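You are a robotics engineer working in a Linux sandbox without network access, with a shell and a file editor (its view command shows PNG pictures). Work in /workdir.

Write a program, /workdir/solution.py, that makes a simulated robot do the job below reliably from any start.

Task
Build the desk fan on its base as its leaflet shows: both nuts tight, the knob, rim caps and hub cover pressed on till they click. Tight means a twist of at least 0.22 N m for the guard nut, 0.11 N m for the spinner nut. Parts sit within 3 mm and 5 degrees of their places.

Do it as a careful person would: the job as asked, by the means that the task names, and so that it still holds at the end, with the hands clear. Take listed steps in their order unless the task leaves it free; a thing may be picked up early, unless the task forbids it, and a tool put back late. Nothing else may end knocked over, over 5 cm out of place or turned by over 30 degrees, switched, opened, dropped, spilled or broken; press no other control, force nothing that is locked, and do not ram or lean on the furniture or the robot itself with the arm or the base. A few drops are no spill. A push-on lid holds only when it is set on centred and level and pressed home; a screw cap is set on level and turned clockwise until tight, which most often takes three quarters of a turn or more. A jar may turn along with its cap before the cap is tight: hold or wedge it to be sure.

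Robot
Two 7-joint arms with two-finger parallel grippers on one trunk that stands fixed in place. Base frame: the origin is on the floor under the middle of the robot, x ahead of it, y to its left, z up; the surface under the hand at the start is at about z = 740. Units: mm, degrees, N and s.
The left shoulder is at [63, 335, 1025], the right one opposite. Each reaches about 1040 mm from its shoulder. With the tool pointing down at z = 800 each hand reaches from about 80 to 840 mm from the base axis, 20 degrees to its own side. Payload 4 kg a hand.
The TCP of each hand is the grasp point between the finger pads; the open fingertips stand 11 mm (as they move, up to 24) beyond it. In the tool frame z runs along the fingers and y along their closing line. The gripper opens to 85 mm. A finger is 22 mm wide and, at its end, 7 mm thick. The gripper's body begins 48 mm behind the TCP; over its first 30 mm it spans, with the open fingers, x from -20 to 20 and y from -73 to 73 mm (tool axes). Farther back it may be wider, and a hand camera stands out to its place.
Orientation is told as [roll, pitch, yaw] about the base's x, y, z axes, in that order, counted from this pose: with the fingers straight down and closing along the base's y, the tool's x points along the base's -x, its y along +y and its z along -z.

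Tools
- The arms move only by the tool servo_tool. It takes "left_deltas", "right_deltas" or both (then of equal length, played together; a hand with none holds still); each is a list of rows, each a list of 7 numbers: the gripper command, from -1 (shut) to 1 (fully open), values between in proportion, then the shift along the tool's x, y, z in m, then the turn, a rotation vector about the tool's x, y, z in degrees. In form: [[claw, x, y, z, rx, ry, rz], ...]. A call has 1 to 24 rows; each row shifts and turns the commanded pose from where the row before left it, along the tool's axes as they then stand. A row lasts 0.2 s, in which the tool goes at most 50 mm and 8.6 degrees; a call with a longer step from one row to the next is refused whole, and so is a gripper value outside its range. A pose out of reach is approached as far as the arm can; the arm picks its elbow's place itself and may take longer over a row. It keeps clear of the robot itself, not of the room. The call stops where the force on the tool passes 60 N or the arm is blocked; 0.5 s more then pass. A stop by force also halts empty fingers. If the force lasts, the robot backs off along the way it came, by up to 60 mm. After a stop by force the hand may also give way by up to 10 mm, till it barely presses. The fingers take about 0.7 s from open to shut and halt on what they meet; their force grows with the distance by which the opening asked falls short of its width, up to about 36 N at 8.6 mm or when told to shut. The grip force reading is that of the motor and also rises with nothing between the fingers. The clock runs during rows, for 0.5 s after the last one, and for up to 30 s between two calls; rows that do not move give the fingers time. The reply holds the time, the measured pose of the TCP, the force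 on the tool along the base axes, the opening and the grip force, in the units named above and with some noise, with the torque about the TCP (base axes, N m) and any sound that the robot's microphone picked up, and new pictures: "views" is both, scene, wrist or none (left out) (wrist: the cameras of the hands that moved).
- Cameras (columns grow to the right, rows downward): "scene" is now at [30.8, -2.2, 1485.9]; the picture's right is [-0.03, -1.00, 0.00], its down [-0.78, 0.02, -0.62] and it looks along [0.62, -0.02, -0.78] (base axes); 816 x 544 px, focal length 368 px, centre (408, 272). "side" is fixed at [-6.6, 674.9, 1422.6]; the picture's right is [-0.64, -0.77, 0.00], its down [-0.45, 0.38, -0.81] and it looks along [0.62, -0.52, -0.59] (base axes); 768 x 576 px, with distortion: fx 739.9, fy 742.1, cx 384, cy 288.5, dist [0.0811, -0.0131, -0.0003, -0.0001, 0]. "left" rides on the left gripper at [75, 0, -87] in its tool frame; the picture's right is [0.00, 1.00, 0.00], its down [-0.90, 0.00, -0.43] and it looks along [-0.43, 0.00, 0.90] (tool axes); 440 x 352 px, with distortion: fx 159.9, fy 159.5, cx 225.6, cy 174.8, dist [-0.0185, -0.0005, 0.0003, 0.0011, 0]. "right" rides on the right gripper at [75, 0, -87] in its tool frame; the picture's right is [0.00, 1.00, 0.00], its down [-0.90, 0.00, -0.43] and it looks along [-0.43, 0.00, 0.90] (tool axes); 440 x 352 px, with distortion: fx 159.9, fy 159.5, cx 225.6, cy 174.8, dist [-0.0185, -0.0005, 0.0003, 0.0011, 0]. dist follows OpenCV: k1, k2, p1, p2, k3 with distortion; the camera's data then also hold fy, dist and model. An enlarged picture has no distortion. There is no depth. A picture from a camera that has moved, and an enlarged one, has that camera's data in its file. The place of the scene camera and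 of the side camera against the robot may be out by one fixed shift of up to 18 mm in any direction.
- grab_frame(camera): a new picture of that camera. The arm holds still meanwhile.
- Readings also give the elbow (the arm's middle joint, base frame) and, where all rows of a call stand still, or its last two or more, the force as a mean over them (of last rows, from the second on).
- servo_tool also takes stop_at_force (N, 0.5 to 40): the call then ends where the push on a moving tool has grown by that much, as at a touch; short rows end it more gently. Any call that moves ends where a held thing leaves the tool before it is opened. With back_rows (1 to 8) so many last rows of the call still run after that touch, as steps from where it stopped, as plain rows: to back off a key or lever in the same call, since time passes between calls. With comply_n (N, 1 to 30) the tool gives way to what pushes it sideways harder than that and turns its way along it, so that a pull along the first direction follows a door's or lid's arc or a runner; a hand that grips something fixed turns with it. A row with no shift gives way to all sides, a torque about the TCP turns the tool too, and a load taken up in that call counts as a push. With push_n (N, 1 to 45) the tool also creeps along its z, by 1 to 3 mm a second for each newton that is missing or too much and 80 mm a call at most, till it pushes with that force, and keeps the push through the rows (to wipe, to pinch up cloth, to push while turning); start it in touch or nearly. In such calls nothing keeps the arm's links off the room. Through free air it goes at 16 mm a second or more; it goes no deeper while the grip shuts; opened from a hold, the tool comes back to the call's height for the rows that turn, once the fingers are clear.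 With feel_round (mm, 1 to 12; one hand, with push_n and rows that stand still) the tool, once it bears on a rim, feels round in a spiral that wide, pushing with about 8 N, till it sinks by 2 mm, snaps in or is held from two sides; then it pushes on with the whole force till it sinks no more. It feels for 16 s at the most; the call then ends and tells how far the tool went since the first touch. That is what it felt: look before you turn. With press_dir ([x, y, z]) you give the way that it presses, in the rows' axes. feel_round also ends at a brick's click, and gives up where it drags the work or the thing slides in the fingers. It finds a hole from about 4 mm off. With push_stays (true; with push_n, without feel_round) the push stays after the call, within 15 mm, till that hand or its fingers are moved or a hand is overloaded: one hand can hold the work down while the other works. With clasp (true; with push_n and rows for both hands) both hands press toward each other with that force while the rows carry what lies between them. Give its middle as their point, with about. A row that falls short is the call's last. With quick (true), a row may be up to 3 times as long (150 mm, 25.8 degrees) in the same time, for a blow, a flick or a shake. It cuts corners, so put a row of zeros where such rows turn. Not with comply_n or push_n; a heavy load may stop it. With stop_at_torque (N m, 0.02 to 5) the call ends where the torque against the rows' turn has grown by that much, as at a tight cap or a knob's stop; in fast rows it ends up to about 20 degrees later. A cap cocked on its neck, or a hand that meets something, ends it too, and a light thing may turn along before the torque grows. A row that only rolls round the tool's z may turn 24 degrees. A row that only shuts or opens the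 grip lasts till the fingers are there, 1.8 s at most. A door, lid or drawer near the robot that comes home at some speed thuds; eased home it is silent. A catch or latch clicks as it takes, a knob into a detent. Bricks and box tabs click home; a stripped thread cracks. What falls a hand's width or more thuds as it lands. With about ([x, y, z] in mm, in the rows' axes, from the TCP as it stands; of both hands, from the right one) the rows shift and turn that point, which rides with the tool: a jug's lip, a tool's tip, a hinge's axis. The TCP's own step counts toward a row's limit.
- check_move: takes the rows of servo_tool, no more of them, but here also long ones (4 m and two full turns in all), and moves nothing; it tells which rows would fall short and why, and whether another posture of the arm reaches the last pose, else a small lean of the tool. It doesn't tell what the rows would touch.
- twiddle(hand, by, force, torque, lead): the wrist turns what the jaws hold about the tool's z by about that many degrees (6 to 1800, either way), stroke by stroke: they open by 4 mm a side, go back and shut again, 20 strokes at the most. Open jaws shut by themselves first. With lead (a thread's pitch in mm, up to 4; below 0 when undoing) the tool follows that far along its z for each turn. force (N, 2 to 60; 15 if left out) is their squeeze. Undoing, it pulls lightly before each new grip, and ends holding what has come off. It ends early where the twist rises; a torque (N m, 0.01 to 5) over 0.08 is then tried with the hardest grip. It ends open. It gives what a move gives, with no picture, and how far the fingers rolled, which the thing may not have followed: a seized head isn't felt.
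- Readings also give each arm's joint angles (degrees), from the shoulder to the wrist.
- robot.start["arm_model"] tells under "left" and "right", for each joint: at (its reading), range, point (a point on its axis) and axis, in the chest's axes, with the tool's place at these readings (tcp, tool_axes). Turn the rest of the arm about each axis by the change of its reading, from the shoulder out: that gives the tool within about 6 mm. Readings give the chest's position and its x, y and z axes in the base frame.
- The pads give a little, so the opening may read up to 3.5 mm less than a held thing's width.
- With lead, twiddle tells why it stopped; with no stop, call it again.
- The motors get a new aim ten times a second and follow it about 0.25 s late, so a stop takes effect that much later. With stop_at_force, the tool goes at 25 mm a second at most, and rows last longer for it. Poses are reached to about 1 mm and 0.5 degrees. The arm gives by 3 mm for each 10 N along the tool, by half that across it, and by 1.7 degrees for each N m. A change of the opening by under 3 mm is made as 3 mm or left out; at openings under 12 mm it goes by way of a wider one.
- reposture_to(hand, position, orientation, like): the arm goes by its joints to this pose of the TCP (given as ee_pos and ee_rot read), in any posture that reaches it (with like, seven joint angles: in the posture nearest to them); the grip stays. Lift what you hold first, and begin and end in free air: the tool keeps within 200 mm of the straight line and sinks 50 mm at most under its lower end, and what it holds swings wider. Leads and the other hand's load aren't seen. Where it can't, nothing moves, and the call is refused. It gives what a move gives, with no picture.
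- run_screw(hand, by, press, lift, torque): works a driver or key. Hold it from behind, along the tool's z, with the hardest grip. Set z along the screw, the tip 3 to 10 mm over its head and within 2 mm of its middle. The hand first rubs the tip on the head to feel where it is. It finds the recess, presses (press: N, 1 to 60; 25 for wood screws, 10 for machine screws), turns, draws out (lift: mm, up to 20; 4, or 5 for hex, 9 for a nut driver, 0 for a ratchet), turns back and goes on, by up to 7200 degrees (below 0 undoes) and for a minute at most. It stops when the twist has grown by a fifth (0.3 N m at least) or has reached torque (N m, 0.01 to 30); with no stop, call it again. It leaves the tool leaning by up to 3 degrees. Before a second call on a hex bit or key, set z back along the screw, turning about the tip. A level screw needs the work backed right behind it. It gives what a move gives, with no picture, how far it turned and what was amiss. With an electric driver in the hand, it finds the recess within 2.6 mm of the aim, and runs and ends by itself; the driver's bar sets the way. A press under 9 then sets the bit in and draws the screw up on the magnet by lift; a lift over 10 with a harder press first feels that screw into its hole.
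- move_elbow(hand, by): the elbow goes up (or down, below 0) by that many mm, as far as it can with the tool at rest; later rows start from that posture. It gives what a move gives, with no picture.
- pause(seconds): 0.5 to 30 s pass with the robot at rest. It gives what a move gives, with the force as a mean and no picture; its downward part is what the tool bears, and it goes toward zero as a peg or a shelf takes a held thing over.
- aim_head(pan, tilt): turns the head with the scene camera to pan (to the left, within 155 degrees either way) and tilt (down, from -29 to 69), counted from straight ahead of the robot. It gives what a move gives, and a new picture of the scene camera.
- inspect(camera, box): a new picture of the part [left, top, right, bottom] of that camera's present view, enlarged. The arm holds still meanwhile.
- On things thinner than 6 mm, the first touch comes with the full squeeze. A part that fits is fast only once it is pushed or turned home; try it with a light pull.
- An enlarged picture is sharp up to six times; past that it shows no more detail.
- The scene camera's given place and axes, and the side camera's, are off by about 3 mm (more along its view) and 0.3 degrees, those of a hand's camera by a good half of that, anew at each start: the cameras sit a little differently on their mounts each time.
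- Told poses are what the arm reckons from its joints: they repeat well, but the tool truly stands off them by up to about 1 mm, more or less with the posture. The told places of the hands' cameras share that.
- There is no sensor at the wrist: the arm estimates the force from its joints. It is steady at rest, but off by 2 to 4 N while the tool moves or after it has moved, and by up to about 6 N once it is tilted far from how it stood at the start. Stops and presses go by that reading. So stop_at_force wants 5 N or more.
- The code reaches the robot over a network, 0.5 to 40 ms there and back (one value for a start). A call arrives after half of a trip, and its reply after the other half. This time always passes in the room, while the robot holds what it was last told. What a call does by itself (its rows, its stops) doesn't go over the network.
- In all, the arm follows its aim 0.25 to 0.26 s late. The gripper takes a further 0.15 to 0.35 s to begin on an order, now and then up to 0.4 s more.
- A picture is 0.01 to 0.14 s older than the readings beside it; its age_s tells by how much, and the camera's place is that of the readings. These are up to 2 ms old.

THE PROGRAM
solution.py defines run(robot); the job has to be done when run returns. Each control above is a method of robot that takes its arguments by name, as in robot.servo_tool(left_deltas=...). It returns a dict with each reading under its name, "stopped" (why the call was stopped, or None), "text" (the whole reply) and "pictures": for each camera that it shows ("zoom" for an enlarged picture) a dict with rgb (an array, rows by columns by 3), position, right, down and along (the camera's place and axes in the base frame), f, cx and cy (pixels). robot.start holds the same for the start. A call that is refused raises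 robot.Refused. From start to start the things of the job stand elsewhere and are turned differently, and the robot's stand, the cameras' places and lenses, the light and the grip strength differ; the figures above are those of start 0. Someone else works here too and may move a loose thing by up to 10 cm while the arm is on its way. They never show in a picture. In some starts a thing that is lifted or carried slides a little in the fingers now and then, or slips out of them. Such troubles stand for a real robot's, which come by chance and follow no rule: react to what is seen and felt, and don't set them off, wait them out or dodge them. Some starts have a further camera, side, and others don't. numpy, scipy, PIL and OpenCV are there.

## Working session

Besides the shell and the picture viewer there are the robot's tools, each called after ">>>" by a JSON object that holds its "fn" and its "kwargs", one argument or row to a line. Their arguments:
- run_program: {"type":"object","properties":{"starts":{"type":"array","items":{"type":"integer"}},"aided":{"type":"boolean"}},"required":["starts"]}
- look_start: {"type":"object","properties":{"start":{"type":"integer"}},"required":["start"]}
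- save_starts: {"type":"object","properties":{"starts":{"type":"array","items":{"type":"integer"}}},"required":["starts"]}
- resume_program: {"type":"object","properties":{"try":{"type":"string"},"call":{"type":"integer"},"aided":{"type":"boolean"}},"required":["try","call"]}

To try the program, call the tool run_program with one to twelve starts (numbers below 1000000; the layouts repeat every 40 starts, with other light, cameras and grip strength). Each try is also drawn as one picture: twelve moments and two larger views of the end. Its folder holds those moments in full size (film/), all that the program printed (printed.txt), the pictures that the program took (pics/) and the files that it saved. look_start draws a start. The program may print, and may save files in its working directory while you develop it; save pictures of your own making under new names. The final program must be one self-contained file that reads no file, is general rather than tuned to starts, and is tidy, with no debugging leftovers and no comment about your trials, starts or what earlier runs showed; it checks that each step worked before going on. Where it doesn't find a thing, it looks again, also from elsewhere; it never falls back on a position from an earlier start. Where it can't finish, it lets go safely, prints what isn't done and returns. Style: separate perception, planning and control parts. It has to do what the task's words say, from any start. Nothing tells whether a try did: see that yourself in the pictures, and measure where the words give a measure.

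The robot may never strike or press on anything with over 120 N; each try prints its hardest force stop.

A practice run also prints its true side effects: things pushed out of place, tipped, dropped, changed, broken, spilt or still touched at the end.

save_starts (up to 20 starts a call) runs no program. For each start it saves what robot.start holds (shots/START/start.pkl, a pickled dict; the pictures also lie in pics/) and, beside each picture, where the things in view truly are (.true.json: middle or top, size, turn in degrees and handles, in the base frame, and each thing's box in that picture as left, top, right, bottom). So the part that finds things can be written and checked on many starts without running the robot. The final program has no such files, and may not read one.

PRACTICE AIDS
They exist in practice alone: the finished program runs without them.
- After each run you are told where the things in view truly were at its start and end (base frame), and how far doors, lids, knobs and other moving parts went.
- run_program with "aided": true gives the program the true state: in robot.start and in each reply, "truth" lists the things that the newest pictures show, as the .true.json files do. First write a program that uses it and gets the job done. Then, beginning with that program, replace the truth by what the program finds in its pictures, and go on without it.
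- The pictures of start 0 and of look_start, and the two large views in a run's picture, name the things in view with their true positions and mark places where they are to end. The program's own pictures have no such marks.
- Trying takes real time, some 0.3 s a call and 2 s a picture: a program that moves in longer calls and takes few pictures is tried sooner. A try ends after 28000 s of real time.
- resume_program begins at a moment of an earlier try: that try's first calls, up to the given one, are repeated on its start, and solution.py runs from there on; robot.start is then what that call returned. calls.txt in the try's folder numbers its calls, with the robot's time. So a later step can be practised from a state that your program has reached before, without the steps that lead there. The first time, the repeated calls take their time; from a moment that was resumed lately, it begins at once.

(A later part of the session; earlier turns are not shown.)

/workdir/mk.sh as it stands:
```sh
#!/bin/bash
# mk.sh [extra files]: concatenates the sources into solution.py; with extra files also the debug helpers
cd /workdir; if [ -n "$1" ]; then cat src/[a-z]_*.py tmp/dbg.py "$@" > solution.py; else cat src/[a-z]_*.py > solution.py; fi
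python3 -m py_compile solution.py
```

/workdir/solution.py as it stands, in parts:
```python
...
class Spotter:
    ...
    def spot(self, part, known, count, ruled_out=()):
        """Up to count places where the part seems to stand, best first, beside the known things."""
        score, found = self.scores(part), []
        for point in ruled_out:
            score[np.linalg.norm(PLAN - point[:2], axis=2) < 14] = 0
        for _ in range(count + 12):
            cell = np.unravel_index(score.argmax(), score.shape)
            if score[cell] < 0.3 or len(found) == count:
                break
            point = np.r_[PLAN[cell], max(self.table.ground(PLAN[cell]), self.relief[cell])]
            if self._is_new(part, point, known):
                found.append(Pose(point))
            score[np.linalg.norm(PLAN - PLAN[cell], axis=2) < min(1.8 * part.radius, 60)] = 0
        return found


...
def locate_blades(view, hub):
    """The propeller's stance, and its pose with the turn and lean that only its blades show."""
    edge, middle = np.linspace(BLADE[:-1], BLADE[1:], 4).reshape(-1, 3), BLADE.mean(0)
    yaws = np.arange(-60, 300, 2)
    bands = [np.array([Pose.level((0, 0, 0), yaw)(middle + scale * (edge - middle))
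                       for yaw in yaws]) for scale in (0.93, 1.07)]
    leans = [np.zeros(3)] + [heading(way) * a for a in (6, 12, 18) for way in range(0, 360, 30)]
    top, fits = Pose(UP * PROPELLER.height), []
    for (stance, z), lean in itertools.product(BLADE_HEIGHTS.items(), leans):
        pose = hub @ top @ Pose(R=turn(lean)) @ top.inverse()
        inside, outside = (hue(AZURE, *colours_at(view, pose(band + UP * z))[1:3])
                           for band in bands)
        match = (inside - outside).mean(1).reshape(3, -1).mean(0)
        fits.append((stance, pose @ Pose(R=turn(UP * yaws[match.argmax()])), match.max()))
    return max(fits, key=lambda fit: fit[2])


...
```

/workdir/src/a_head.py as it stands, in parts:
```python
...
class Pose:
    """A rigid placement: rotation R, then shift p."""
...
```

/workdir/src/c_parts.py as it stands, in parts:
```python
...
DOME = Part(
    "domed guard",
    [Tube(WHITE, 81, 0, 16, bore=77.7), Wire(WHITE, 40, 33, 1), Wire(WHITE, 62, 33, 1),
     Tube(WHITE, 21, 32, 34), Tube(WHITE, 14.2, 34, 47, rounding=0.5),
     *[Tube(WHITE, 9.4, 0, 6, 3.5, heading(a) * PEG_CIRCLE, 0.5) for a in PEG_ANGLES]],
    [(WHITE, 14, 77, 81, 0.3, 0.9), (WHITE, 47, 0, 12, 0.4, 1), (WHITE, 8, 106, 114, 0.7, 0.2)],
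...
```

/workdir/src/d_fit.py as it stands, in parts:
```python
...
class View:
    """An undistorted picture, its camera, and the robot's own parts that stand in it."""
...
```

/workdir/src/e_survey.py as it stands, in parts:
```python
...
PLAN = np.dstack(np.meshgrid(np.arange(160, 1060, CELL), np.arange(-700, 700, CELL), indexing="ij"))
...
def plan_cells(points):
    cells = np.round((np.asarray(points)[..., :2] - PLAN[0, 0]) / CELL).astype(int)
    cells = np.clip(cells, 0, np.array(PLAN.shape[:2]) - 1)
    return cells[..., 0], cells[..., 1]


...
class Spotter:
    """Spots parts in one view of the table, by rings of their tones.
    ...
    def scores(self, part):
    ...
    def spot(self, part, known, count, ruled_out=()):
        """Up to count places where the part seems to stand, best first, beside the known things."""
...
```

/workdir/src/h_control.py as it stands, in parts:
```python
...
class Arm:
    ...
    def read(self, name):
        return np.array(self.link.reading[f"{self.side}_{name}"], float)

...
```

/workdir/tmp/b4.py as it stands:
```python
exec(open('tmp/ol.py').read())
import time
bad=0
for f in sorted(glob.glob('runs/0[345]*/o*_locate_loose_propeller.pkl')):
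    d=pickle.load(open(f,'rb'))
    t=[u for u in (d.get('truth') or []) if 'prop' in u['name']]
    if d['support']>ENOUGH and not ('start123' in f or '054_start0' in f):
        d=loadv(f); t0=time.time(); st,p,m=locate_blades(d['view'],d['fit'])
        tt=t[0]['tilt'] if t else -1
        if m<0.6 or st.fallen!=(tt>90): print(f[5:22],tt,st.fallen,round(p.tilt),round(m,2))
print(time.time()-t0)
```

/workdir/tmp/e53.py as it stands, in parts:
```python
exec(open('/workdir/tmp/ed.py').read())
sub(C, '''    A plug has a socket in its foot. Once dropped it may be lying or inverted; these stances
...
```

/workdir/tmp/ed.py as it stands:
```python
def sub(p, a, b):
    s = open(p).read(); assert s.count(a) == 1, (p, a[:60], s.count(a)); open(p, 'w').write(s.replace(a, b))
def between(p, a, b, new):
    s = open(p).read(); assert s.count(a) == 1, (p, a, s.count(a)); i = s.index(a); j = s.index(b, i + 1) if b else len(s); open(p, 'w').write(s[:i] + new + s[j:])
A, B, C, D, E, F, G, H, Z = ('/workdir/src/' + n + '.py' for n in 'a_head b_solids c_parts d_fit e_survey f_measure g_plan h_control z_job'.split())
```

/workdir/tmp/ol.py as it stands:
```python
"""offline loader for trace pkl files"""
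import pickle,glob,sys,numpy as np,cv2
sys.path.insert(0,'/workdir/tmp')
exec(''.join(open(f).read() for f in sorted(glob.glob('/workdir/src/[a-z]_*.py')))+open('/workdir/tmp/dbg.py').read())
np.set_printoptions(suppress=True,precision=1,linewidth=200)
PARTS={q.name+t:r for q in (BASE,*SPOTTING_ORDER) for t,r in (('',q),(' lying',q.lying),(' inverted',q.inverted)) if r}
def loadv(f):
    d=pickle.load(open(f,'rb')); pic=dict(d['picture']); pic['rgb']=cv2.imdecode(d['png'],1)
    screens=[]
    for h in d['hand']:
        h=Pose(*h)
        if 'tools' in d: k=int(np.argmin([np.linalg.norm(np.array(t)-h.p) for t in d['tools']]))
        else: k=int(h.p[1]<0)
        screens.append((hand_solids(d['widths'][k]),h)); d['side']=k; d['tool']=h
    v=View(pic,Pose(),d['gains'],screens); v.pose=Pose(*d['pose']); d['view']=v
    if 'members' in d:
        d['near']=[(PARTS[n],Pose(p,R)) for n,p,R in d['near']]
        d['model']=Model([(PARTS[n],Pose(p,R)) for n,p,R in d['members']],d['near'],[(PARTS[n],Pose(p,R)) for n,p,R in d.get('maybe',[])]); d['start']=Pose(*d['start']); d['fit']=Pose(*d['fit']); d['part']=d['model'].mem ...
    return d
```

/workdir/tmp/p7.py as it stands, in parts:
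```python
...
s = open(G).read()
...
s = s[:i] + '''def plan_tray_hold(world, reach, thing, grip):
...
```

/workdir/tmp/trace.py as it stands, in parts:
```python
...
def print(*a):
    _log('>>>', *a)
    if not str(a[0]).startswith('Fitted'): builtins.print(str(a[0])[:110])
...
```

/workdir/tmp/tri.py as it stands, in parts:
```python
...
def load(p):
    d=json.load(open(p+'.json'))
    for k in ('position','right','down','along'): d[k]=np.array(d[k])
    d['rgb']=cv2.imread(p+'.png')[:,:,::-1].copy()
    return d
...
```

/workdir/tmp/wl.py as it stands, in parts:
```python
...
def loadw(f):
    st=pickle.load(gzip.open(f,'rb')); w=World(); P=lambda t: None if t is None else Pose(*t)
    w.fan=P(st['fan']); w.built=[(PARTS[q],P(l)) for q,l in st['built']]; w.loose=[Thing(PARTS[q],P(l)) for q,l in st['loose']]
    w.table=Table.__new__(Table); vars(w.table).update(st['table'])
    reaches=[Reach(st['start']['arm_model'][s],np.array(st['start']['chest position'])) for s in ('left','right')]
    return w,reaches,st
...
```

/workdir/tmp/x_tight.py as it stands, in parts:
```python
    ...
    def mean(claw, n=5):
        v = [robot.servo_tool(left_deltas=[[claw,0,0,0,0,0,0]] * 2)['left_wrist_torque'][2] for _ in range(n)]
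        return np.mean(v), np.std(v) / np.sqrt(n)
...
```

```bash
cd /workdir; for s in 0 35; do echo == $s; sed -n '/take right propeller/,$p' runs/060_start$s/trace.txt | grep -v "STATE\|loose \[\|true  \|locate_base" | cut -c1-190 | head -75; done
```

```text
== 0
[  94.6 #59] take right propeller
[  97.4 #61]    o011_locate_loose_propeller [ 545.1 -161.8  744. ] yaw 29.3 tilt 0.0 s 1.00 moved [ 1.1  4.2 -0. ] err [-0.   1.2 -0. ] cpu 0.1
[ 100.9 #63]    o012_locate_loose_propeller [ 545.5 -161.9  744. ] yaw 28.5 tilt 0.0 s 1.00 moved [ 0.4 -0.2 -0. ] err [ 0.4  1.1 -0. ] cpu 0.1
[ 105.5 #65]    lowered right touch False at [-0.  -0.3 -0.1] F [ 0.6 -0.1  1.1] foot 
[ 107.3 #66]    gripped [ 545.4 -161.1  783.3] [   0.    -0.1 -160.6] w 37.2 wrist 4 grasp [-0.1  0.  39.3]
[ 114.7 #69] offer [-27.  47. -45. 110. -79.  60. 147.]
[ 125.4 #72]    felt left False [-0.1 -0.1  0. ] [0.  0.3 1.4] [-42.  56. -61. 110. -62.  51. 136.]
[ 127.2 #73] taken 37.2
[ 136.8 #78] set_down left
[ 148.7 #81]    servo_tool left touch  | p [360.4 179.7 785.9] F [ 1.  -0.7  0.6] w 37.2
[ 148.7 #81]    lowered left touch True at [ 0.4 -0.2  6.7] F [ 1.  -0.7  0.6] foot [360.4 180.    0.7]
[ 151.4 #83]    set down as propeller inverted [360. 180. 740.] [   0.3    0.2 -177.8] [ 10.  26. -22. 124.  17.  32. -46.]
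[ 156.3 #86]    (move repeated) left [ 400.  480. 1090.] [0.2 0.  0. ] [-27.   8.  -4.  89.   0.  82.   0.]
[ 156.3 #86] survey
[ 157.4 #89] take left propeller 
[ 161.0 #91]    o014_locate_loose_propeller_inverted [358.8 180.3 740. ] yaw -8.6 tilt 0.0 s 1.00 moved [0.8 0.3 0. ]  cpu 0.1
[ 164.5 #93]    o015_locate_loose_propeller_inverted [359.8 179.5 740. ] yaw -7.9 tilt 0.0 s 1.00 moved [ 1.  -0.8  0. ]  cpu 0.1
[ 169.1 #95]    lowered left touch False at [-0.3 -0.6  0.3] F [-0.2 -1.   1.2] foot 
[ 170.8 #96]    gripped [359.7 179.1 784.7] [  0.1  -0.1 142.3] w 38.1 wrist 13 grasp [-0.1 -0.5 44.7]
[ 189.9 #103]    felt right False [0.1 0.6 0.2] [1.7 2.8 1.7] [-33.  46. -42. 110. -72.  67. 143.]
[ 203.7 #109]    right_elbow left [ 400.5  479.7 1089.7] [-32.   9.  -9.  89.   1.  82.  -1.]
[ 203.7 #109]    turned over right [ 480.6  -60.1 1089.9] 38.1 [-33.  46. -42. 110. -72.  67. 143.] grasp [ 0.6  0.  41.4]
[ 203.7 #109] set_down right
[ 214.8 #112]    servo_tool right touch  | p [ 340.  -140.2  782.4] F [0.3 0.4 1. ] w 38.1
[ 214.8 #112]    lowered right touch True at [0.5 0.2 7. ] F [0.3 0.4 1. ] foot [ 340.5 -139.9    1. ]
[ 217.5 #114]    set down as propeller [ 340. -140.  740.] [   0.    0. -145.] [ 19.  26. -20. 124.  16.  32. -16.]
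[ 217.5 #114] take right propeller 
[ 219.1 #116]    o016_locate_loose_propeller [ 340.3 -138.2  740. ] yaw -114.5 tilt 0.0 s 1.00 moved [ 0.3  1.8 -0. ] err [-1.   1.5 -0. ] cpu 0.1
[ 222.6 #118]    o017_locate_loose_propeller [ 341.  -138.5  740. ] yaw -114.1 tilt 0.0 s 1.00 moved [ 0.7 -0.3 -0. ] err [-0.3  1.2 -0. ] cpu 0.1
[ 227.4 #120]    lowered right touch False at [ 0.4 -0.1  0. ] F [ 1.3 -0.5  1.3] foot 
[ 229.0 #121]    gripped [ 341.4 -138.6  778.6] [   0.    -0.1 -144.5] w 38.1 wrist -19 grasp [-0.2 -0.  38.6]
[ 231.0 #122] set_down right
[ 240.9 #125]    servo_tool right touch  | p [ 341.1 -139.6  778.6] F [ 1.2 -0.8  0.8] w 38.1
[ 240.9 #125]    lowered right touch True at [0.9 0.2 6. ] F [ 1.2 -0.8  0.8] foot [ 340.9 -139.8   -0. ]
[ 243.6 #127]    set down as propeller [ 340. -140.  740.] [   0.    -0.1 -144.9] [ 19.  27. -20. 124.  17.  32. -16.]
[ 247.7 #129] >>> righted propeller
[ 247.7 #129] take right domed guard
[ 250.0 #131]    o018_locate_loose_domed_guard [ 639.4 -321.1  744. ] yaw -1.1 tilt 0.0 s 0.87 moved [-0.6  2.9  0. ] err [-0.6  1.9  0. ] yaw -0.1 cpu 0.6
[ 254.1 #133]    o019_locate_loose_domed_guard [ 639.4 -321.1  744. ] yaw -1.1 tilt 0.0 s 0.00 moved [0. 0. 0.] err [ 33.4 -56.1   0. ] yaw -0.1 cpu 9.0
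[ 254.1 #133] >>> flip failed the domed guard is not where it was
[ 254.1 #133] free_hands
[ 270.3 #137] free_hands
== 35
[ 104.6 #63] take right propeller
[ 107.7 #65]    o011_locate_loose_propeller [ 547.7 -189.8  740.1] yaw 48.5 tilt 6.0 s 1.00 moved [-0.3  2.2  0.1] err [1.  0.2 5.1] TRUETILT 6 cpu 0.1
[ 113.2 #68]    o012_locate_loose_propeller [ 547.2 -189.   740.1] yaw 47.2 tilt 6.0 s 0.87 moved [-0.5  0.8  0. ] err [0.6 1.  5.1] TRUETILT 6 cpu 0.1
[ 117.9 #70]    lowered right touch False at [-0.1 -0.4 -0. ] F [-2.1  0.3  2.1] foot 
[ 119.7 #71]    gripped [ 545.4 -188.8  779.1] [  0.2   0.1 178.3] w 37.2 wrist -18 grasp [ 1.8 -0.  39. ]
[ 127.6 #74] offer [-37.  61. -68. 110. -64.  40. 138.]
[ 135.0 #77]    (move repeated) left [ 480.7  127.8 1093.3] [ 0.3  0.5 -0.2] [-39.  45. -37. 107. -67.  76. 140.]
[ 139.1 #78]    felt left False [-0.2  0.6 -0.7] [-0.2  1.5  0.8] [-32.  45. -40. 110. -74.  68. 144.]
[ 141.0 #79] taken 0.0
[ 142.0 #81]    servo_tool right stopped in row 1 (left hand): the held thing left the tool; the commanded pose is now the   | p [ 480.4    0.7 1089.5] F [-1.1 -2.2 -1.2] w 48.9
[ 150.3 #84] set_down left
[ 156.4 #86]    MOVE FAILED left [419.2 199.5 985. ] [-1.  -0.1 -0.6] [ 13.  11. -10. 107.   6.  58. -37.] w 0.0
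[ 156.4 #86] >>> flip failed the propeller has left the fingers
[ 156.4 #86] free_hands
[ 160.9 #90]    (move repeated) left [ 400.  480. 1090.] [ 0.5  0.5 -0.4] [-16.   8.  10.  90.  -1.  83.   1.]
[ 160.9 #90] take right domed guard
[ 163.5 #92]    o013_locate_loose_domed_guard [ 742.  -361.5  744. ] yaw -4.3 tilt 0.0 s 0.87 moved [-2.   4.5  0. ]  cpu 0.6
[ 168.3 #95]    o014_locate_loose_domed_guard [ 742.4 -361.6  744. ] yaw -4.4 tilt 0.0 s 0.82 moved [ 0.4 -0.2  0. ]  cpu 0.5
[ 172.0 #97]    lowered right touch False at [-0.3 -0.6  0.2] F [-0.8 -0.5  2.9] foot 
[ 173.1 #98]    gripped [ 742.2 -361.8  804.3] [  0.    0.  175.7] w 30.0 wrist -10 grasp [ 0.2 -0.  60.3]
[ 181.0 #101] offer [-40.  83. -93. 110.  -5.  20.  88.]
[ 191.9 #104]    felt left False [ 0.  -0.3  0.1] [-0.1 -0.1  0.7] [-24.  49. -30.  93. -73.  76. 136.]
[ 193.2 #105] taken 4.3
[ 206.7 #111]    right_elbow right [ 400.1 -480.  1089.7] [-5.  8. 23. 90. -3. 82.  5.]
[ 206.7 #111] set_down left
[ 218.0 #114]    lowered left touch False at [1.2 0.2 2. ] F [-1.7  0.2  6.4] foot [441.5 299.8  -3.5]
[ 221.4 #116]    set down as domed guard inverted [440. 300. 740.] [ -0.2  -0.2 175.2] [ -2.  28.   7. 115.  -5.  38.  17.]
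[ 224.6 #118] survey
[ 225.7 #121] search 
[ 230.6 #123]    (move repeated) right [ 485.6  -10.7 1015. ] [-0.5 -0.7  0.4] [34. 32. -6. 69.  3. 79. -2.]
[ 230.6 #125]    o016_locate_loose_domed_guard [446.   0. 740.] yaw 0.0 tilt 0.0 s 0.00 moved [0. 0. 0.] err [   3. -301.   11.] TRUETILT 172 yaw -1.0 cpu 9.2
[ 230.6 #126]    o017_locate_loose_domed_guard [448. -60. 740.] yaw 0.0 tilt 0.0 s 0.00 moved [0. 0. 0.] err [   5. -361.   11.] TRUETILT 172 yaw -1.0 cpu 9.8
[ 230.6 #127]    o018_locate_loose_domed_guard [444.  -22.  857.5] yaw 0.0 tilt 0.0 s 0.00 moved [0. 0. 0.] err [   1.  -323.   128.5] TRUETILT 172 yaw -1.0 cpu 12.3
[ 230.6 #128]    o019_locate_loose_domed_guard [416. 338. 753.] yaw 0.0 tilt 0.0 s 0.00 moved [0. 0. 0.] err [-27.  37.  24.] TRUETILT 172 yaw -1.0 cpu 11.3
[ 230.6 #129]    o020_locate_loose_domed_guard [460.   36.  857.5] yaw 0.0 tilt 0.0 s 0.00 moved [0. 0. 0.] err [  17.  -265.   128.5] TRUETILT 172 yaw -1.0 cpu 11.9
[ 230.6 #129]    look_for None
[ 289.0 #132]    o021_locate_loose_domed_guard [472.   0. 740.] yaw 0.0 tilt 0.0 s 0.00 moved [0. 0. 0.] err [  29. -301.   11.] TRUETILT 172 yaw -1.0 cpu 9.1
[ 289.0 #133]    o022_locate_loose_domed_guard [438. -50. 740.] yaw 0.0 tilt 0.0 s 0.00 moved [0. 0. 0.] err [  -5. -351.   11.] TRUETILT 172 yaw -1.0 cpu 8.8
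[ 289.0 #134]    o023_locate_loose_domed_guard [440.  -26.  857.5] yaw 0.0 tilt 0.0 s 0.00 moved [0. 0. 0.] err [  -3.  -327.   128.5] TRUETILT 172 yaw -1.0 cpu 11.1
[ 289.0 #135]    o024_locate_loose_domed_guard [434.   34.  857.5] yaw 0.0 tilt 0.0 s 0.00 moved [0. 0. 0.] err [  -9.  -267.   128.5] TRUETILT 172 yaw -1.0 cpu 12.8
[ 289.0 #135]    look_for None
[ 338.0 #139]    o025_locate_loose_domed_guard [432.   2. 740.] yaw 0.0 tilt 0.0 s 0.00 moved [0. 0. 0.] err [ -11. -299.   11.] TRUETILT 172 yaw -1.0 cpu 9.1
[ 338.0 #140]    o026_locate_loose_domed_guard [478. -38. 740.] yaw 0.0 tilt 0.0 s 0.00 moved [0. 0. 0.] err [  35. -339.   11.] TRUETILT 172 yaw -1.0 cpu 8.7
[ 338.0 #141]    o027_locate_loose_domed_guard [482.  36. 740.] yaw 0.0 tilt 0.0 s 0.00 moved [0. 0. 0.] err [  39. -265.   11.] TRUETILT 172 yaw -1.0 cpu 10.9
[ 338.0 #142]    o028_locate_loose_domed_guard_inverted [462.3 341.1 738.6] yaw 24.7 tilt 17.3 s 0.63 moved [-23.7   9.1 -14.4] err [19.3 40.1  9.6] TRUETILT 172 yaw 23.7 cpu 10.0
[ 338.0 #142]    look_for ('domed guard inverted', array([462.3, 341.1, 738.6]))
[ 380.8 #143] take left domed guard 
[ 383.9 #145]    o029_locate_loose_domed_guard [462.3 341.1 738.6] yaw 24.7 tilt 17.3 s 0.00 moved [0. 0. 0.] err [19.3 40.1  9.6] TRUETILT 172 yaw 23.7 cpu 11.2
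[ 383.9 #145] >>> Trouble: the domed guard is not where it was.
[ 383.9 #145] free_hands
[ 399.6 #148] survey
[ 400.6 #151] search 
[ 404.7 #154]    o031_locate_loose_domed_guard [446.   0. 740.] yaw 0.0 tilt 0.0 s 0.00 moved [0. 0. 0.] err [   3. -301.   11.] TRUETILT 172 yaw -1.0 cpu 8.7
[ 404.7 #155]    o032_locate_loose_domed_guard [450. -60. 740.] yaw 0.0 tilt 0.0 s 0.00 moved [0. 0. 0.] err [   7. -361.   11.] TRUETILT 172 yaw -1.0 cpu 9.7
[ 404.7 #156]    o033_locate_loose_domed_guard [454.   36.  857.5] yaw 0.0 tilt 0.0 s 0.00 moved [0. 0. 0.] err [  11.  -265.   128.5] TRUETILT 172 yaw -1.0 cpu 12.0
[ 404.7 #156]    look_for None
[ 439.1 #159]    o034_locate_loose_domed_guard [472.   0. 740.] yaw 0.0 tilt 0.0 s 0.00 moved [0. 0. 0.] err [  29. -301.   11.] TRUETILT 172 yaw -1.0 cpu 9.8
[ 439.1 #160]    o035_locate_loose_domed_guard [440. -52. 740.] yaw 0.0 tilt 0.0 s 0.00 moved [0. 0. 0.] err [  -3. -353.   11.] TRUETILT 172 yaw -1.0 cpu 10.2
[ 439.1 #161]    o036_locate_loose_domed_guard [440.  -24.  857.5] yaw 0.0 tilt 0.0 s 0.00 moved [0. 0. 0.] err [  -3.  -325.   128.5] TRUETILT 172 yaw -1.0 cpu 12.0
[ 439.1 #161]    look_for None
[ 479.3 #165]    o037_locate_loose_domed_guard [440.   4. 740.] yaw 0.0 tilt 0.0 s 0.00 moved [0. 0. 0.] err [  -3. -297.   11.] TRUETILT 172 yaw -1.0 cpu 9.7
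[ 479.3 #166]    o038_locate_loose_domed_guard [480. -42. 740.] yaw 0.0 tilt 0.0 s 0.00 moved [0. 0. 0.] err [  37. -343.   11.] TRUETILT 172 yaw -1.0 cpu 9.7
[ 479.3 #167]    o039_locate_loose_domed_guard [454.  -68.  857.5] yaw 0.0 tilt 0.0 s 0.00 moved [0. 0. 0.] err [  11.  -369.   128.5] TRUETILT 172 yaw -1.0 cpu 12.5
[ 479.3 #167]    look_for None
[ 516.1 #171]    o040_locate_loose_domed_guard [444. -38. 740.] yaw 0.0 tilt 0.0 s 0.00 moved [0. 0. 0.] err [   1. -339.   11.] TRUETILT 172 yaw -1.0 cpu 9.3
[ 516.1 #172]    o041_locate_loose_domed_guard_inverted [442.  297.9 742.7] yaw 0.9 tilt 7.8 s 0.85 moved [-6.  -4.1  2.7] err [-1.  -3.1 13.7] TRUETILT 172 yaw -0.1 cpu 12.0
[ 516.1 #172]    look_for ('domed guard inverted', array([442. , 297.9, 742.7]))
[ 516.1 #172] take left domed guard 
[ 541.2 #174]    o042_locate_loose_domed_guard_inverted [442.5 299.  742.3] yaw 1.0 tilt 6.9 s 0.83 moved [ 0.5  1.1 -0.4] err [-0.5 -2.  13.3] TRUETILT 172 yaw 0.0 cpu 12.5
[ 557.0 #176]    o043_locate_loose_domed_guard_inverted [442.3 297.9 742.8] yaw 1.1 tilt 6.9 s 0.80 moved [-0.2 -1.1  0.4] err [-0.7 -3.1 13.8] TRUETILT 172 yaw 0.1 cpu 10.1
[ 570.6 #178]    lowered left touch False at [ 0.2 -0.   0. ] F [-0.1 -0.7  1.5] foot 
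[ 571.9 #179]    gripped [363.9 300.5 803. ] [ 0.2  0.  91.3] w 4.8 wrist -80 grasp [  4.4 -78.6  60. ]
[ 590.6 #186]    felt right False [-0.5  0.6 -0.2] [-1.6 -2.5 -1.2] [-25.  49. -30.  94. -72.  76. 135.]
[ 601.6 #191]    turned over right [ 558.5  -76.6 1087.2] 29.5 [-25.  49. -30.  94. -72.  76. 135.] grasp [-0.4  0.  64. ]
[ 601.6 #191] set_down right
```

```bash
cd /workdir; cat tmp/wl.py; ls runs/060_start35/*.gz; sed -n '118,126p;130,131p;136,139p' runs/060_start35/calls.txt | cut -c1-150; ls runs/060_start35/pics | sed -n '30,60p' | tr '\n' ' '
```

```text
"""offline world loader for state dumps"""
exec(open('/workdir/tmp/ol.py').read())
import gzip
def loadw(f):
    st=pickle.load(gzip.open(f,'rb')); w=World(); P=lambda t: None if t is None else Pose(*t)
    w.fan=P(st['fan']); w.built=[(PARTS[q],P(l)) for q,l in st['built']]; w.loose=[Thing(PARTS[q],P(l)) for q,l in st['loose']]
    w.table=Table.__new__(Table); vars(w.table).update(st['table'])
    reaches=[Reach(st['start']['arm_model'][s],np.array(st['start']['chest position'])) for s in ('left','right')]
    return w,reaches,st
def describe(tool,thing):
    part=thing.part; y,t=yaw_and_tilt(tool)
    tips=[tool([0,s*part.width/2,fingertip(part.width)])[2]-thing.pose.p[2] for s in (1,-1)]
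    return f"yaw {y:.0f} lean {np.linalg.norm(t):.0f} tips {tips[0]:.1f},{tips[1]:.1f} of {part.height}"
runs/060_start35/state_118.pkl.gz
runs/060_start35/state_145.pkl.gz
runs/060_start35/state_212.pkl.gz
runs/060_start35/state_86.pkl.gz
118 224.6 s servo_tool
119 225.7 s aim_head
120 225.7 s inspect
121 225.9 s inspect
122 229.7 s servo_tool
123 230.6 s servo_tool
124 230.6 s inspect
125 230.9 s inspect
126 240.1 s inspect
130 289.0 s servo_tool
131 289.0 s inspect
136 336.5 s servo_tool
137 338.0 s servo_tool
138 338.0 s inspect
139 338.4 s inspect
047_zoom.png 048_zoom.json 048_zoom.png 053_zoom.json 053_zoom.png 054_zoom.json 054_zoom.png 060_zoom.json 060_zoom.png 061_zoom.json 061_zoom.png 062_zoom.json 062_zoom.png 067_zoom.json 067_zoom.png 068_zoom.json 068_zoom.png 073_zoom.json 073_zoom.png 074_zoom.json 074_zoom.png 080_zoom.json 080_zoom.png 084_zoom.json 084_zoom.png 100_zoom.json 100_zoom.png 114_zoom.json 114_zoom.png 118_zoom.json 118_zoom.png 
```

```bash
cd /workdir; cat > tmp/b5.py <<'E'
exec(open('tmp/wl.py').read())
import json
w,reaches,st=loadw('runs/060_start35/state_145.pkl.gz')
ims=[]
for f in sorted(glob.glob('runs/060_start35/pics/*_zoom.json')):
    j=json.load(open(f)); pic={k:(np.array(v) if isinstance(v,list) else v) for k,v in j.items()}; pic['rgb']=cv2.imread(f[:-4]+'png')[...,::-1].copy()
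    pos=np.array(pic['position'])
    if pic['f']<170 and pos[2]>1090 and pos[2]<1110 or (pos[2]>1400 and pic['f']<700):
        k=0 if pos[2]>1400 else 1 if pos[1]>150 else 2
        m,g=st['cams'][k]; v=View(pic,Pose(*m),g)
        out=[]
        for stance in (DOME,DOME.inverted):
            sp=Spotter(v,w.table,None,4 if k else 0); sc=sp.scores(stance); near=np.linalg.norm(PLAN-[443,301],axis=2)<18
            out.append((round(float(sc[near].max()),2),[(p.p[:2].tolist(),round(float(sc[plan_cells(p.p)]),2)) for p in sp.spot(stance,[],3)]))
        print(f[-13:-10],pos.round(),round(pic['f']),*out)
E
python3 tmp/b5.py
```

```text
012 [  29.   -0. 1484.] 478 (0.0, [([744.0, -366.0], 1.09), ([746.0, 0.0], 0.37)]) (0.0, [([694.0, 38.0], 0.53)])
100 [  29.   -0. 1484.] 473 (0.0, [([828.0, -370.0], 0.65), ([898.0, 514.0], 0.59), ([856.0, 646.0], 0.58)]) (0.0, [([868.0, -372.0], 0.78), ([846.0, -618.0], 0.46), ([880.0, 590.0], 0.4)])
131 [  29.   -0. 1484.] 473 (0.0, [([884.0, -378.0], 0.65), ([856.0, 122.0], 0.4), ([824.0, -366.0], 0.38)]) (0.0, [([868.0, -372.0], 0.73), ([838.0, 124.0], 0.5), ([434.0, 6.0], 0.36)])
147 [  29.   -0. 1484.] 473 (0.0, []) (0.79, [([446.0, 306.0], 0.79), ([434.0, 6.0], 0.42)])
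151 [ 545.   34. 1102.] 146 (0.06, [([446.0, 0.0], 0.81), ([448.0, -60.0], 0.64)]) (1.01, [([432.0, 308.0], 1.01), ([452.0, 6.0], 0.78), ([454.0, -60.0], 0.58)])
161 [ 423.   30. 1102.] 146 (0.0, [([472.0, 0.0], 0.81), ([438.0, -50.0], 0.55)]) (0.48, [([444.0, 6.0], 0.73), ([460.0, -52.0], 0.55), ([446.0, 310.0], 0.48)])
170 [ 508.  -82. 1102.] 146 (0.01, [([434.0, 348.0], 0.91), ([432.0, 2.0], 0.88), ([478.0, -38.0], 0.63)]) (1.2, [([438.0, 316.0], 1.2), ([440.0, 2.0], 0.78), ([476.0, -46.0], 0.55)])
184 [  29.   -0. 1484.] 473 (0.0, []) (0.8, [([446.0, 306.0], 0.8), ([434.0, 6.0], 0.41)])
187 [ 547.   36. 1100.] 146 (0.1, [([446.0, 0.0], 0.81), ([450.0, -60.0], 0.63)]) (0.96, [([438.0, 308.0], 0.96), ([454.0, 6.0], 0.78), ([456.0, -60.0], 0.57)])
193 [ 424.   30. 1102.] 146 (0.0, [([472.0, 0.0], 0.8), ([440.0, -52.0], 0.55)]) (0.5, [([446.0, 4.0], 0.71), ([462.0, -54.0], 0.55), ([446.0, 310.0], 0.5)])
201 [ 507.  -82. 1101.] 146 (0.0, [([440.0, 4.0], 0.89), ([432.0, 350.0], 0.77), ([480.0, -42.0], 0.46)]) (1.2, [([438.0, 314.0], 1.2), ([438.0, 2.0], 0.79), ([474.0, -46.0], 0.57)])
208 [ 494.  414. 1102.] 146 (0.47, [([444.0, -38.0], 0.67), ([448.0, 302.0], 0.47)]) (1.12, [([440.0, 296.0], 1.12), ([440.0, -20.0], 0.66)])
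```

```bash
cd /workdir; cat > tmp/b6.py <<'E'
exec(open('tmp/wl.py').read())
import json,os
res=[]
for run in sorted(glob.glob('runs/04[056]_*')+glob.glob('runs/051_*')):
    sts=sorted(glob.glob(run+'/state_*.gz'),key=lambda s:int(s.split('_')[-1].split('.')[0]))
    zs=sorted(glob.glob(run+'/pics/*_zoom.json'))
    if not sts or not zs: continue
    w,reaches,st=loadw(sts[0]); f=zs[0]
    j=json.load(open(f)); pic={k:(np.array(v) if isinstance(v,list) else v) for k,v in j.items()}; pic['rgb']=cv2.imread(f[:-4]+'png')[...,::-1].copy()
    if pic['position'][2]<1400 or pic['f']>700: continue
    m,g=st['cams'][0]; v=View(pic,Pose(*m),g); sp=Spotter(v,w.table)
    a,b=sp.scores(DOME),sp.scores(DOME.inverted)
    res.append((round(float(a.max()),2),round(float(b.max()),2),run[5:]))
print(len(res)); print(sorted(res,key=lambda r:r[0]-r[1])[:12])
E
python3 tmp/b6.py
```

```text
36
[(0.81, 0.57, '046_start184'), (0.87, 0.62, '046_start196'), (0.85, 0.58, '051_start254'), (0.86, 0.53, '051_start258'), (0.93, 0.59, '046_start181'), (0.96, 0.55, '045_start168'), (1.0, 0.58, '051_start241'), (0.97, 0.53, '045_start177'), (1.0, 0.56, '046_start187'), (1.01, 0.56, '045_start172'), (1.03, 0.58, '046_start182'), (0.99, 0.52, '045_start178')]
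```

```bash
cd /workdir; cat > tmp/e54.py <<'E'
exec(open('/workdir/tmp/ed.py').read())
sub(E, '''        score, found = self.scores(part), []
''', '''        score, found = self.scores(part), []
        if part is DOME:
            score = np.maximum(score, 0.9 * self.scores(part.inverted))
''')
sub(F, '''        match = (inside - outside).mean(1).reshape(3, -1).mean(0)
''', '''        match = (inside - outside).mean(1).reshape(3, -1).mean(0) - np.linalg.norm(lean) / 150
''')
E
python3 tmp/e54.py; python3 tmp/b4.py; ./mk.sh; grep -n "^.\{101,\}" solution.py; cp -r src bak/src_060; cat tmp/inject.py; grep -c . runs/058_start15/trace.txt; grep ">>>" runs/058_start15/trace.txt | cut -c1-150 | head -60
```

```text
055_start0/o045_l 15 False 29 0.09
055_start0/o082_l 11 False 12 0.52
055_start18/o039_ 0 False 5 0.47
058_start33/o054_ -1 True 0 0.9
058_start33/o055_ -1 True 0 0.82
058_start33/o089_ 0 True 22 0.17
058_start33/o106_ 0 False 39 0.13
058_start33/o107_ 0 True 36 0.14
058_start33/o117_ 0 True 24 0.13
058_start33/o119_ 0 False 5 0.34
0.06876397132873535

# ---- emulated slips (development only)
_I = dict(rows=None, done=set(), rng=None, chance=0.3)
_take0 = Job.take
def _take(self, arm, thing, *a):
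    _take0(self, arm, thing, *a)
    if _I['rng'] is None: _I['rng'] = np.random.default_rng(int(abs(self.link.robot.start['left_ee_pos'][0]) * 10) + SALT)
    key = (len(self.steps), thing.part is BASE); _I['rows'] = None
    if key not in _I['done'] and thing.part is not BASE:
        _I['done'].add(key); u, n = _I['rng'].random(), int(_I['rng'].integers(4, 34))
        if u < _I['chance']: _I['rows'] = n
Job.take = _take
_play1 = Arm.play
def _play2(self, rows, **o):
    if not self.held or _I['rows'] is None or o: return _play1(self, rows, **o)
    if len(rows) <= _I['rows']:
        _I['rows'] -= len(rows); return _play1(self, rows, **o)
    n, _I['rows'] = _I['rows'], None
    rows = [list(r) for r in rows[:n + 3]]
    for r in rows[n:]: r[0] = min(1.0, (self.held.width + 25) / 42.5 - 1)
    _play1(self, rows + [[rows[-1][0], 0, 0, 0, 0, 0, 0]] * 2 + self.still(2))
    print(f'DROPPED {self.held.name} at {self.pose.p.round()}')
    return 'the held thing left the tool (emulated)'
Arm.play = _play2
729
[ 110.8 #67] >>> Trouble the left arm was stopped: emulated
[ 116.1 #72] >>> drop 1 pegged guard: rel [114. 141.  36.] tilt 10
[ 408.6 #188] >>> Trouble the pegged guard does not stand level
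[ 707.8 #293] >>> Trouble the pegged guard does not stand level
[ 753.1 #316] >>> Trouble the left arm was stopped: emulated
[ 759.4 #321] >>> drop 2 pegged guard: rel [173.  49.  42.] tilt 15
[ 929.5 #400] >>> Trouble the left arm was stopped: emulated
[ 935.4 #405] >>> drop 3 pegged guard: rel [ -61. -149.   34.] tilt 7
[1040.7 #452] >>> Trouble the right arm was stopped: emulated
[1046.5 #457] >>> drop 4 pegged guard: rel [-66. 205.  32.] tilt 5
[1279.2 #564] >>> Trouble the pegged guard does not stand level
[1553.8 #671] >>> Trouble the pegged guard does not stand level
[1813.6 #778] >>> Trouble the pegged guard does not stand level
[1858.8 #803] >>> Trouble the left arm was stopped: emulated
[1864.7 #808] >>> drop 5 pegged guard: rel [ 56. 143.  38.] tilt 8
[2125.2 #921] >>> Trouble the pegged guard does not stand level
[2324.0 #1028] >>> Trouble the pegged guard does not stand level
[2527.1 #1124] >>> Fitted the pegged guard.
```

```bash
cd /workdir; sed -n '/drop 1/,/drop 2/p' runs/058_start15/trace.txt | grep "locate_loose\|set down as\|gripped\|Trouble\|loose \[" | cut -c1-230 | head -50
```

```text
[ 135.7 #85]    loose [('pegged guard', [612.0, 124.0]), ('domed guard', [702.0, -362.0]), ('propeller', [590.0, -212.0]), ('hub cover', [716.0, -220.0]), ('guard nut', [714.0, 378.0]), ('knob', [512.0, 490.0]), ('spinner nut', [6
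[ 153.7 #92]    o017_locate_loose_pegged_guard [608.8 128.  751.5] yaw 5.1 tilt 9.5 s 0.99 moved [-3.2  4.  11.5] err [-0.2  3.  15.5] TRUETILT 10 yaw 0.1 cpu 7.5
[ 167.4 #95]    o018_locate_loose_pegged_guard [609.1 128.  751.7] yaw 5.2 tilt 10.1 s 0.99 moved [ 0.3 -0.   0.2] err [ 0.1  3.  15.7] TRUETILT 10 yaw 0.2 cpu 6.9
[ 179.8 #98]    gripped [529.4 117.1 795.7] [ 0.   0.3 95.1] w 4.8 wrist -36 grasp [ -4.  -80.4  44. ]
[ 197.4 #106]    set down as pegged guard [520. 200. 744.] [  0.3  10.4 163.5] [ 13.  32. -18. 107.  21.  33. -28.]
[ 201.6 #110]    o019_locate_loose_pegged_guard [518.1 199.1 758.6] yaw 74.0 tilt 12.3 s 0.98 moved [-1.9 -0.9 14.6] err [ 6.1 -0.9 22.6] TRUETILT 13 yaw 1.0 cpu 7.5
[ 212.2 #112]    o020_locate_loose_pegged_guard [518.7 199.2 758.8] yaw 73.9 tilt 12.4 s 0.96 moved [0.6 0.1 0.2] err [ 6.7 -0.8 22.8] TRUETILT 13 yaw 0.9 cpu 7.4
[ 224.9 #115]    gripped [536.4 274.9 807.9] [  0.    0.1 164. ] w 4.8 wrist 4 grasp [ 3.8 77.7 49.1]
[ 241.5 #124]    set down as pegged guard [520. 260. 744.] [  0.  -12.1 171.3] [ -8.  44. -15.  82.  13.  68.  -1.]
[ 243.1 #126]    o021_locate_loose_pegged_guard [522.9 257.7 759.3] yaw 83.8 tilt 12.5 s 0.97 moved [ 2.9 -2.3 15.3] err [ 5.9 -1.3 20.3] TRUETILT 13 yaw 0.8 cpu 8.5
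[ 254.7 #128]    o022_locate_loose_pegged_guard [523.2 258.  759.6] yaw 83.8 tilt 12.5 s 0.96 moved [0.3 0.3 0.3] err [ 6.2 -1.  20.6] TRUETILT 13 yaw 0.8 cpu 8.2
[ 268.4 #131]    gripped [527.1 337.  805.3] [  0.1   0.  173.8] w 4.8 wrist 5 grasp [ 4.7 78.9 45.8]
[ 284.2 #139]    set down as pegged guard [520. 360. 744.] [   1.   -12.  -176.8] [-19.  44. -12.  84.   9.  65.   2.]
[ 285.8 #141]    o023_locate_loose_pegged_guard [523.8 357.1 757. ] yaw 95.7 tilt 11.3 s 0.99 moved [ 3.8 -2.9 13. ] err [-2.2 -4.9 23. ] TRUETILT 11 yaw 1.7 cpu 8.0
[ 296.7 #143]    o024_locate_loose_pegged_guard [523.9 357.4 757.1] yaw 95.7 tilt 11.2 s 0.99 moved [0.  0.3 0. ] err [-2.1 -4.6 23.1] TRUETILT 11 yaw 1.7 cpu 7.5
[ 310.3 #146]    gripped [520.  438.8 792.8] [   0.6    0.1 -174. ] w 5.5 wrist 1 grasp [-4.7 81.  36.6]
[ 330.5 #155]    set down as pegged guard [520. 500. 740.] [  0.2   8.3 -69.1] [ -6.  31.  11. 111.   4.  39. -98.]
[ 335.4 #158]    o025_locate_loose_pegged_guard [515.5 505.8 740. ] yaw -157.3 tilt 0.0 s 0.99 moved [-4.5  5.8  0. ] err [ 0.5 -0.2  0. ] yaw -0.3 cpu 0.9
[ 339.7 #160]    o026_locate_loose_pegged_guard [516.1 506.1 740. ] yaw -157.3 tilt 0.0 s 0.96 moved [0.6 0.2 0. ] err [1.1 0.1 0. ] yaw -0.3 cpu 0.7
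[ 345.9 #163]    gripped [546.4 433.  785.7] [   0.     0.1 -157.2] w 4.8 wrist 18 grasp [  0.3 -79.1  45.7]
[ 364.1 #172]    set down as pegged guard [540. 500. 740.] [  -0.5    0.2 -161.1] [-16.  41.  -9.  89.   8.  50. -15.]
[ 365.6 #174]    o027_locate_loose_pegged_guard [538.5 502.5 753.1] yaw -160.2 tilt 12.0 s 0.98 moved [-1.5  2.5 13.1] err [-4.5  0.5 23.1] TRUETILT 12 yaw 0.8 cpu 7.4
[ 376.1 #176]    o028_locate_loose_pegged_guard [538.7 502.6 753.6] yaw -160.2 tilt 11.8 s 0.99 moved [0.2 0.1 0.5] err [-4.3  0.6 23.6] TRUETILT 12 yaw 0.8 cpu 7.7
[ 389.9 #179]    gripped [568.9 427.  792.1] [  -0.4   -0.1 -160.3] w 5.3 wrist 16 grasp [ -2.9 -81.1  39.1]
[ 408.6 #188]    set down as pegged guard [540. 500. 740.] [ -0.8  10.5 108.7] [-49.  36. -31. 106.  10.  43.  86.]
[ 408.6 #188] >>> Trouble the pegged guard does not stand level
[ 417.9 #195]    loose [('pegged guard', [534.0, 508.0]), ('domed guard', [702.0, -362.0]), ('propeller', [590.0, -212.0]), ('hub cover', [716.0, -220.0]), ('guard nut', [714.0, 378.0]), ('spinner nut', [646.0, 378.0]), ('rim cap'
[ 435.3 #202]    o033_locate_loose_pegged_guard [533.6 501.1 753.5] yaw 18.8 tilt 11.8 s 0.98 moved [-0.4 -6.9 13.5] err [-4.4  0.1 22.5] TRUETILT 12 yaw -0.2 cpu 7.9
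[ 447.7 #205]    o034_locate_loose_pegged_guard [533.5 501.  753.6] yaw 18.7 tilt 11.9 s 0.99 moved [-0.1 -0.2  0.1] err [-4.5 -0.  22.6] TRUETILT 12 yaw -0.3 cpu 7.7
[ 461.3 #208]    gripped [561.8 425.3 792.9] [  -0.6   -0.1 -161.2] w 5.3 wrist 21 grasp [ -2.4 -80.3  40.1]
[ 477.8 #216]    set down as pegged guard [580. 420. 744.] [  -0.9   10.8 -170.6] [-10.  38. -16.  98.  21.  36. -28.]
[ 479.4 #218]    o035_locate_loose_pegged_guard [578.7 419.5 750.5] yaw 10.9 tilt 5.7 s 0.99 moved [-1.3 -0.5  6.5] err [-0.3  1.5  9.5] TRUETILT 6 yaw -0.1 cpu 8.3
[ 494.1 #221]    o036_locate_loose_pegged_guard [579.3 419.5 750.9] yaw 10.9 tilt 6.0 s 0.99 moved [0.6 0.  0.5] err [0.3 1.5 9.9] TRUETILT 6 yaw -0.1 cpu 7.2
[ 506.8 #224]    gripped [501.4 402.3 795.5] [ -0.1   0.  101.2] w 4.8 wrist -58 grasp [ -1.8 -79.7  44.7]
[ 523.6 #231]    set down as pegged guard [520. 400. 744.] [  -0.2    6.  -171.7] [-12.  34. -20. 105.  20.  39. -28.]
[ 525.1 #233]    o037_locate_loose_pegged_guard [518.9 398.7 751.4] yaw 98.5 tilt 0.5 s 0.99 moved [-1.1 -1.3  7.4] err [-0.1 -1.3  0.4] yaw 0.5 cpu 8.6
[ 538.7 #236]    o038_locate_loose_pegged_guard [519.8 399.1 752. ] yaw 98.4 tilt 0.4 s 0.97 moved [0.8 0.3 0.6] err [ 0.8 -0.9  1. ] yaw 0.4 cpu 7.7
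[ 551.8 #239]    gripped [508.6 477.4 798. ] [   0.1   -0.1 -171.6] w 4.8 wrist 5 grasp [-0.3 79.1 46.1]
[ 571.0 #247]    set down as pegged guard [500. 500. 740.] [  1.2   0.4 -69. ] [-22.  29.  -1. 115.   1.  35. -91.]
[ 575.7 #250]    o039_locate_loose_pegged_guard [505.6 502.2 752.5] yaw -158.4 tilt 10.8 s 0.99 moved [ 5.6  2.2 12.5] err [ 5.6  1.2 15.5] TRUETILT 11 yaw 0.6 cpu 9.7
[ 588.6 #252]    o040_locate_loose_pegged_guard [505.7 502.4 752.7] yaw -158.5 tilt 10.8 s 0.93 moved [0.2 0.2 0.1] err [ 5.7  1.4 15.7] TRUETILT 11 yaw 0.5 cpu 7.9
[ 602.1 #255]    gripped [531.3 426.9 797.1] [   0.2    0.1 -158.4] w 4.8 wrist 23 grasp [  3.9 -79.8  44.2]
[ 618.4 #263]    set down as pegged guard [520. 440. 740.] [   0.3  -10.5 -167.1] [-16.  45. -20.  83.  12.  64. -18.]
[ 620.9 #266]    o041_locate_loose_pegged_guard [521.5 440.2 753.5] yaw -167.9 tilt 3.5 s 0.98 moved [ 1.5  0.2 13.5] err [-0.5  1.2  6.5] TRUETILT 3 yaw 0.1 cpu 8.1
[ 635.1 #269]    o042_locate_loose_pegged_guard [521.8 440.6 753.9] yaw -168.0 tilt 2.8 s 0.98 moved [0.4 0.4 0.4] err [-0.2  1.6  6.9] TRUETILT 3 yaw -0.0 cpu 7.3
[ 647.8 #272]    gripped [445.7 423.5 801. ] [ -0.1   0.1 -78.1] w 4.8 wrist 90 grasp [ 1.  78.1 47. ]
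[ 664.8 #279]    set down as pegged guard [460. 420. 740.] [  -0.1   -2.5 -168.1] [-33.  33. -14. 106.  12.  45.   0.]
[ 666.3 #281]    o043_locate_loose_pegged_guard [463.4 417.7 748.2] yaw 101.8 tilt 6.5 s 0.97 moved [ 3.4 -2.3  8.2] err [ 4.4 -0.3 12.2] TRUETILT 7 yaw -0.2 cpu 7.7
[ 677.2 #283]    o044_locate_loose_pegged_guard [463.7 418.1 748.2] yaw 101.8 tilt 6.5 s 0.98 moved [0.3 0.4 0.1] err [ 4.7  0.1 12.2] TRUETILT 7 yaw -0.2 cpu 7.2
[ 690.1 #286]    gripped [445.  496.2 792.2] [   0.2    0.1 -168.1] w 4.8 wrist 0 grasp [ 2.1 80.2 44.3]
```

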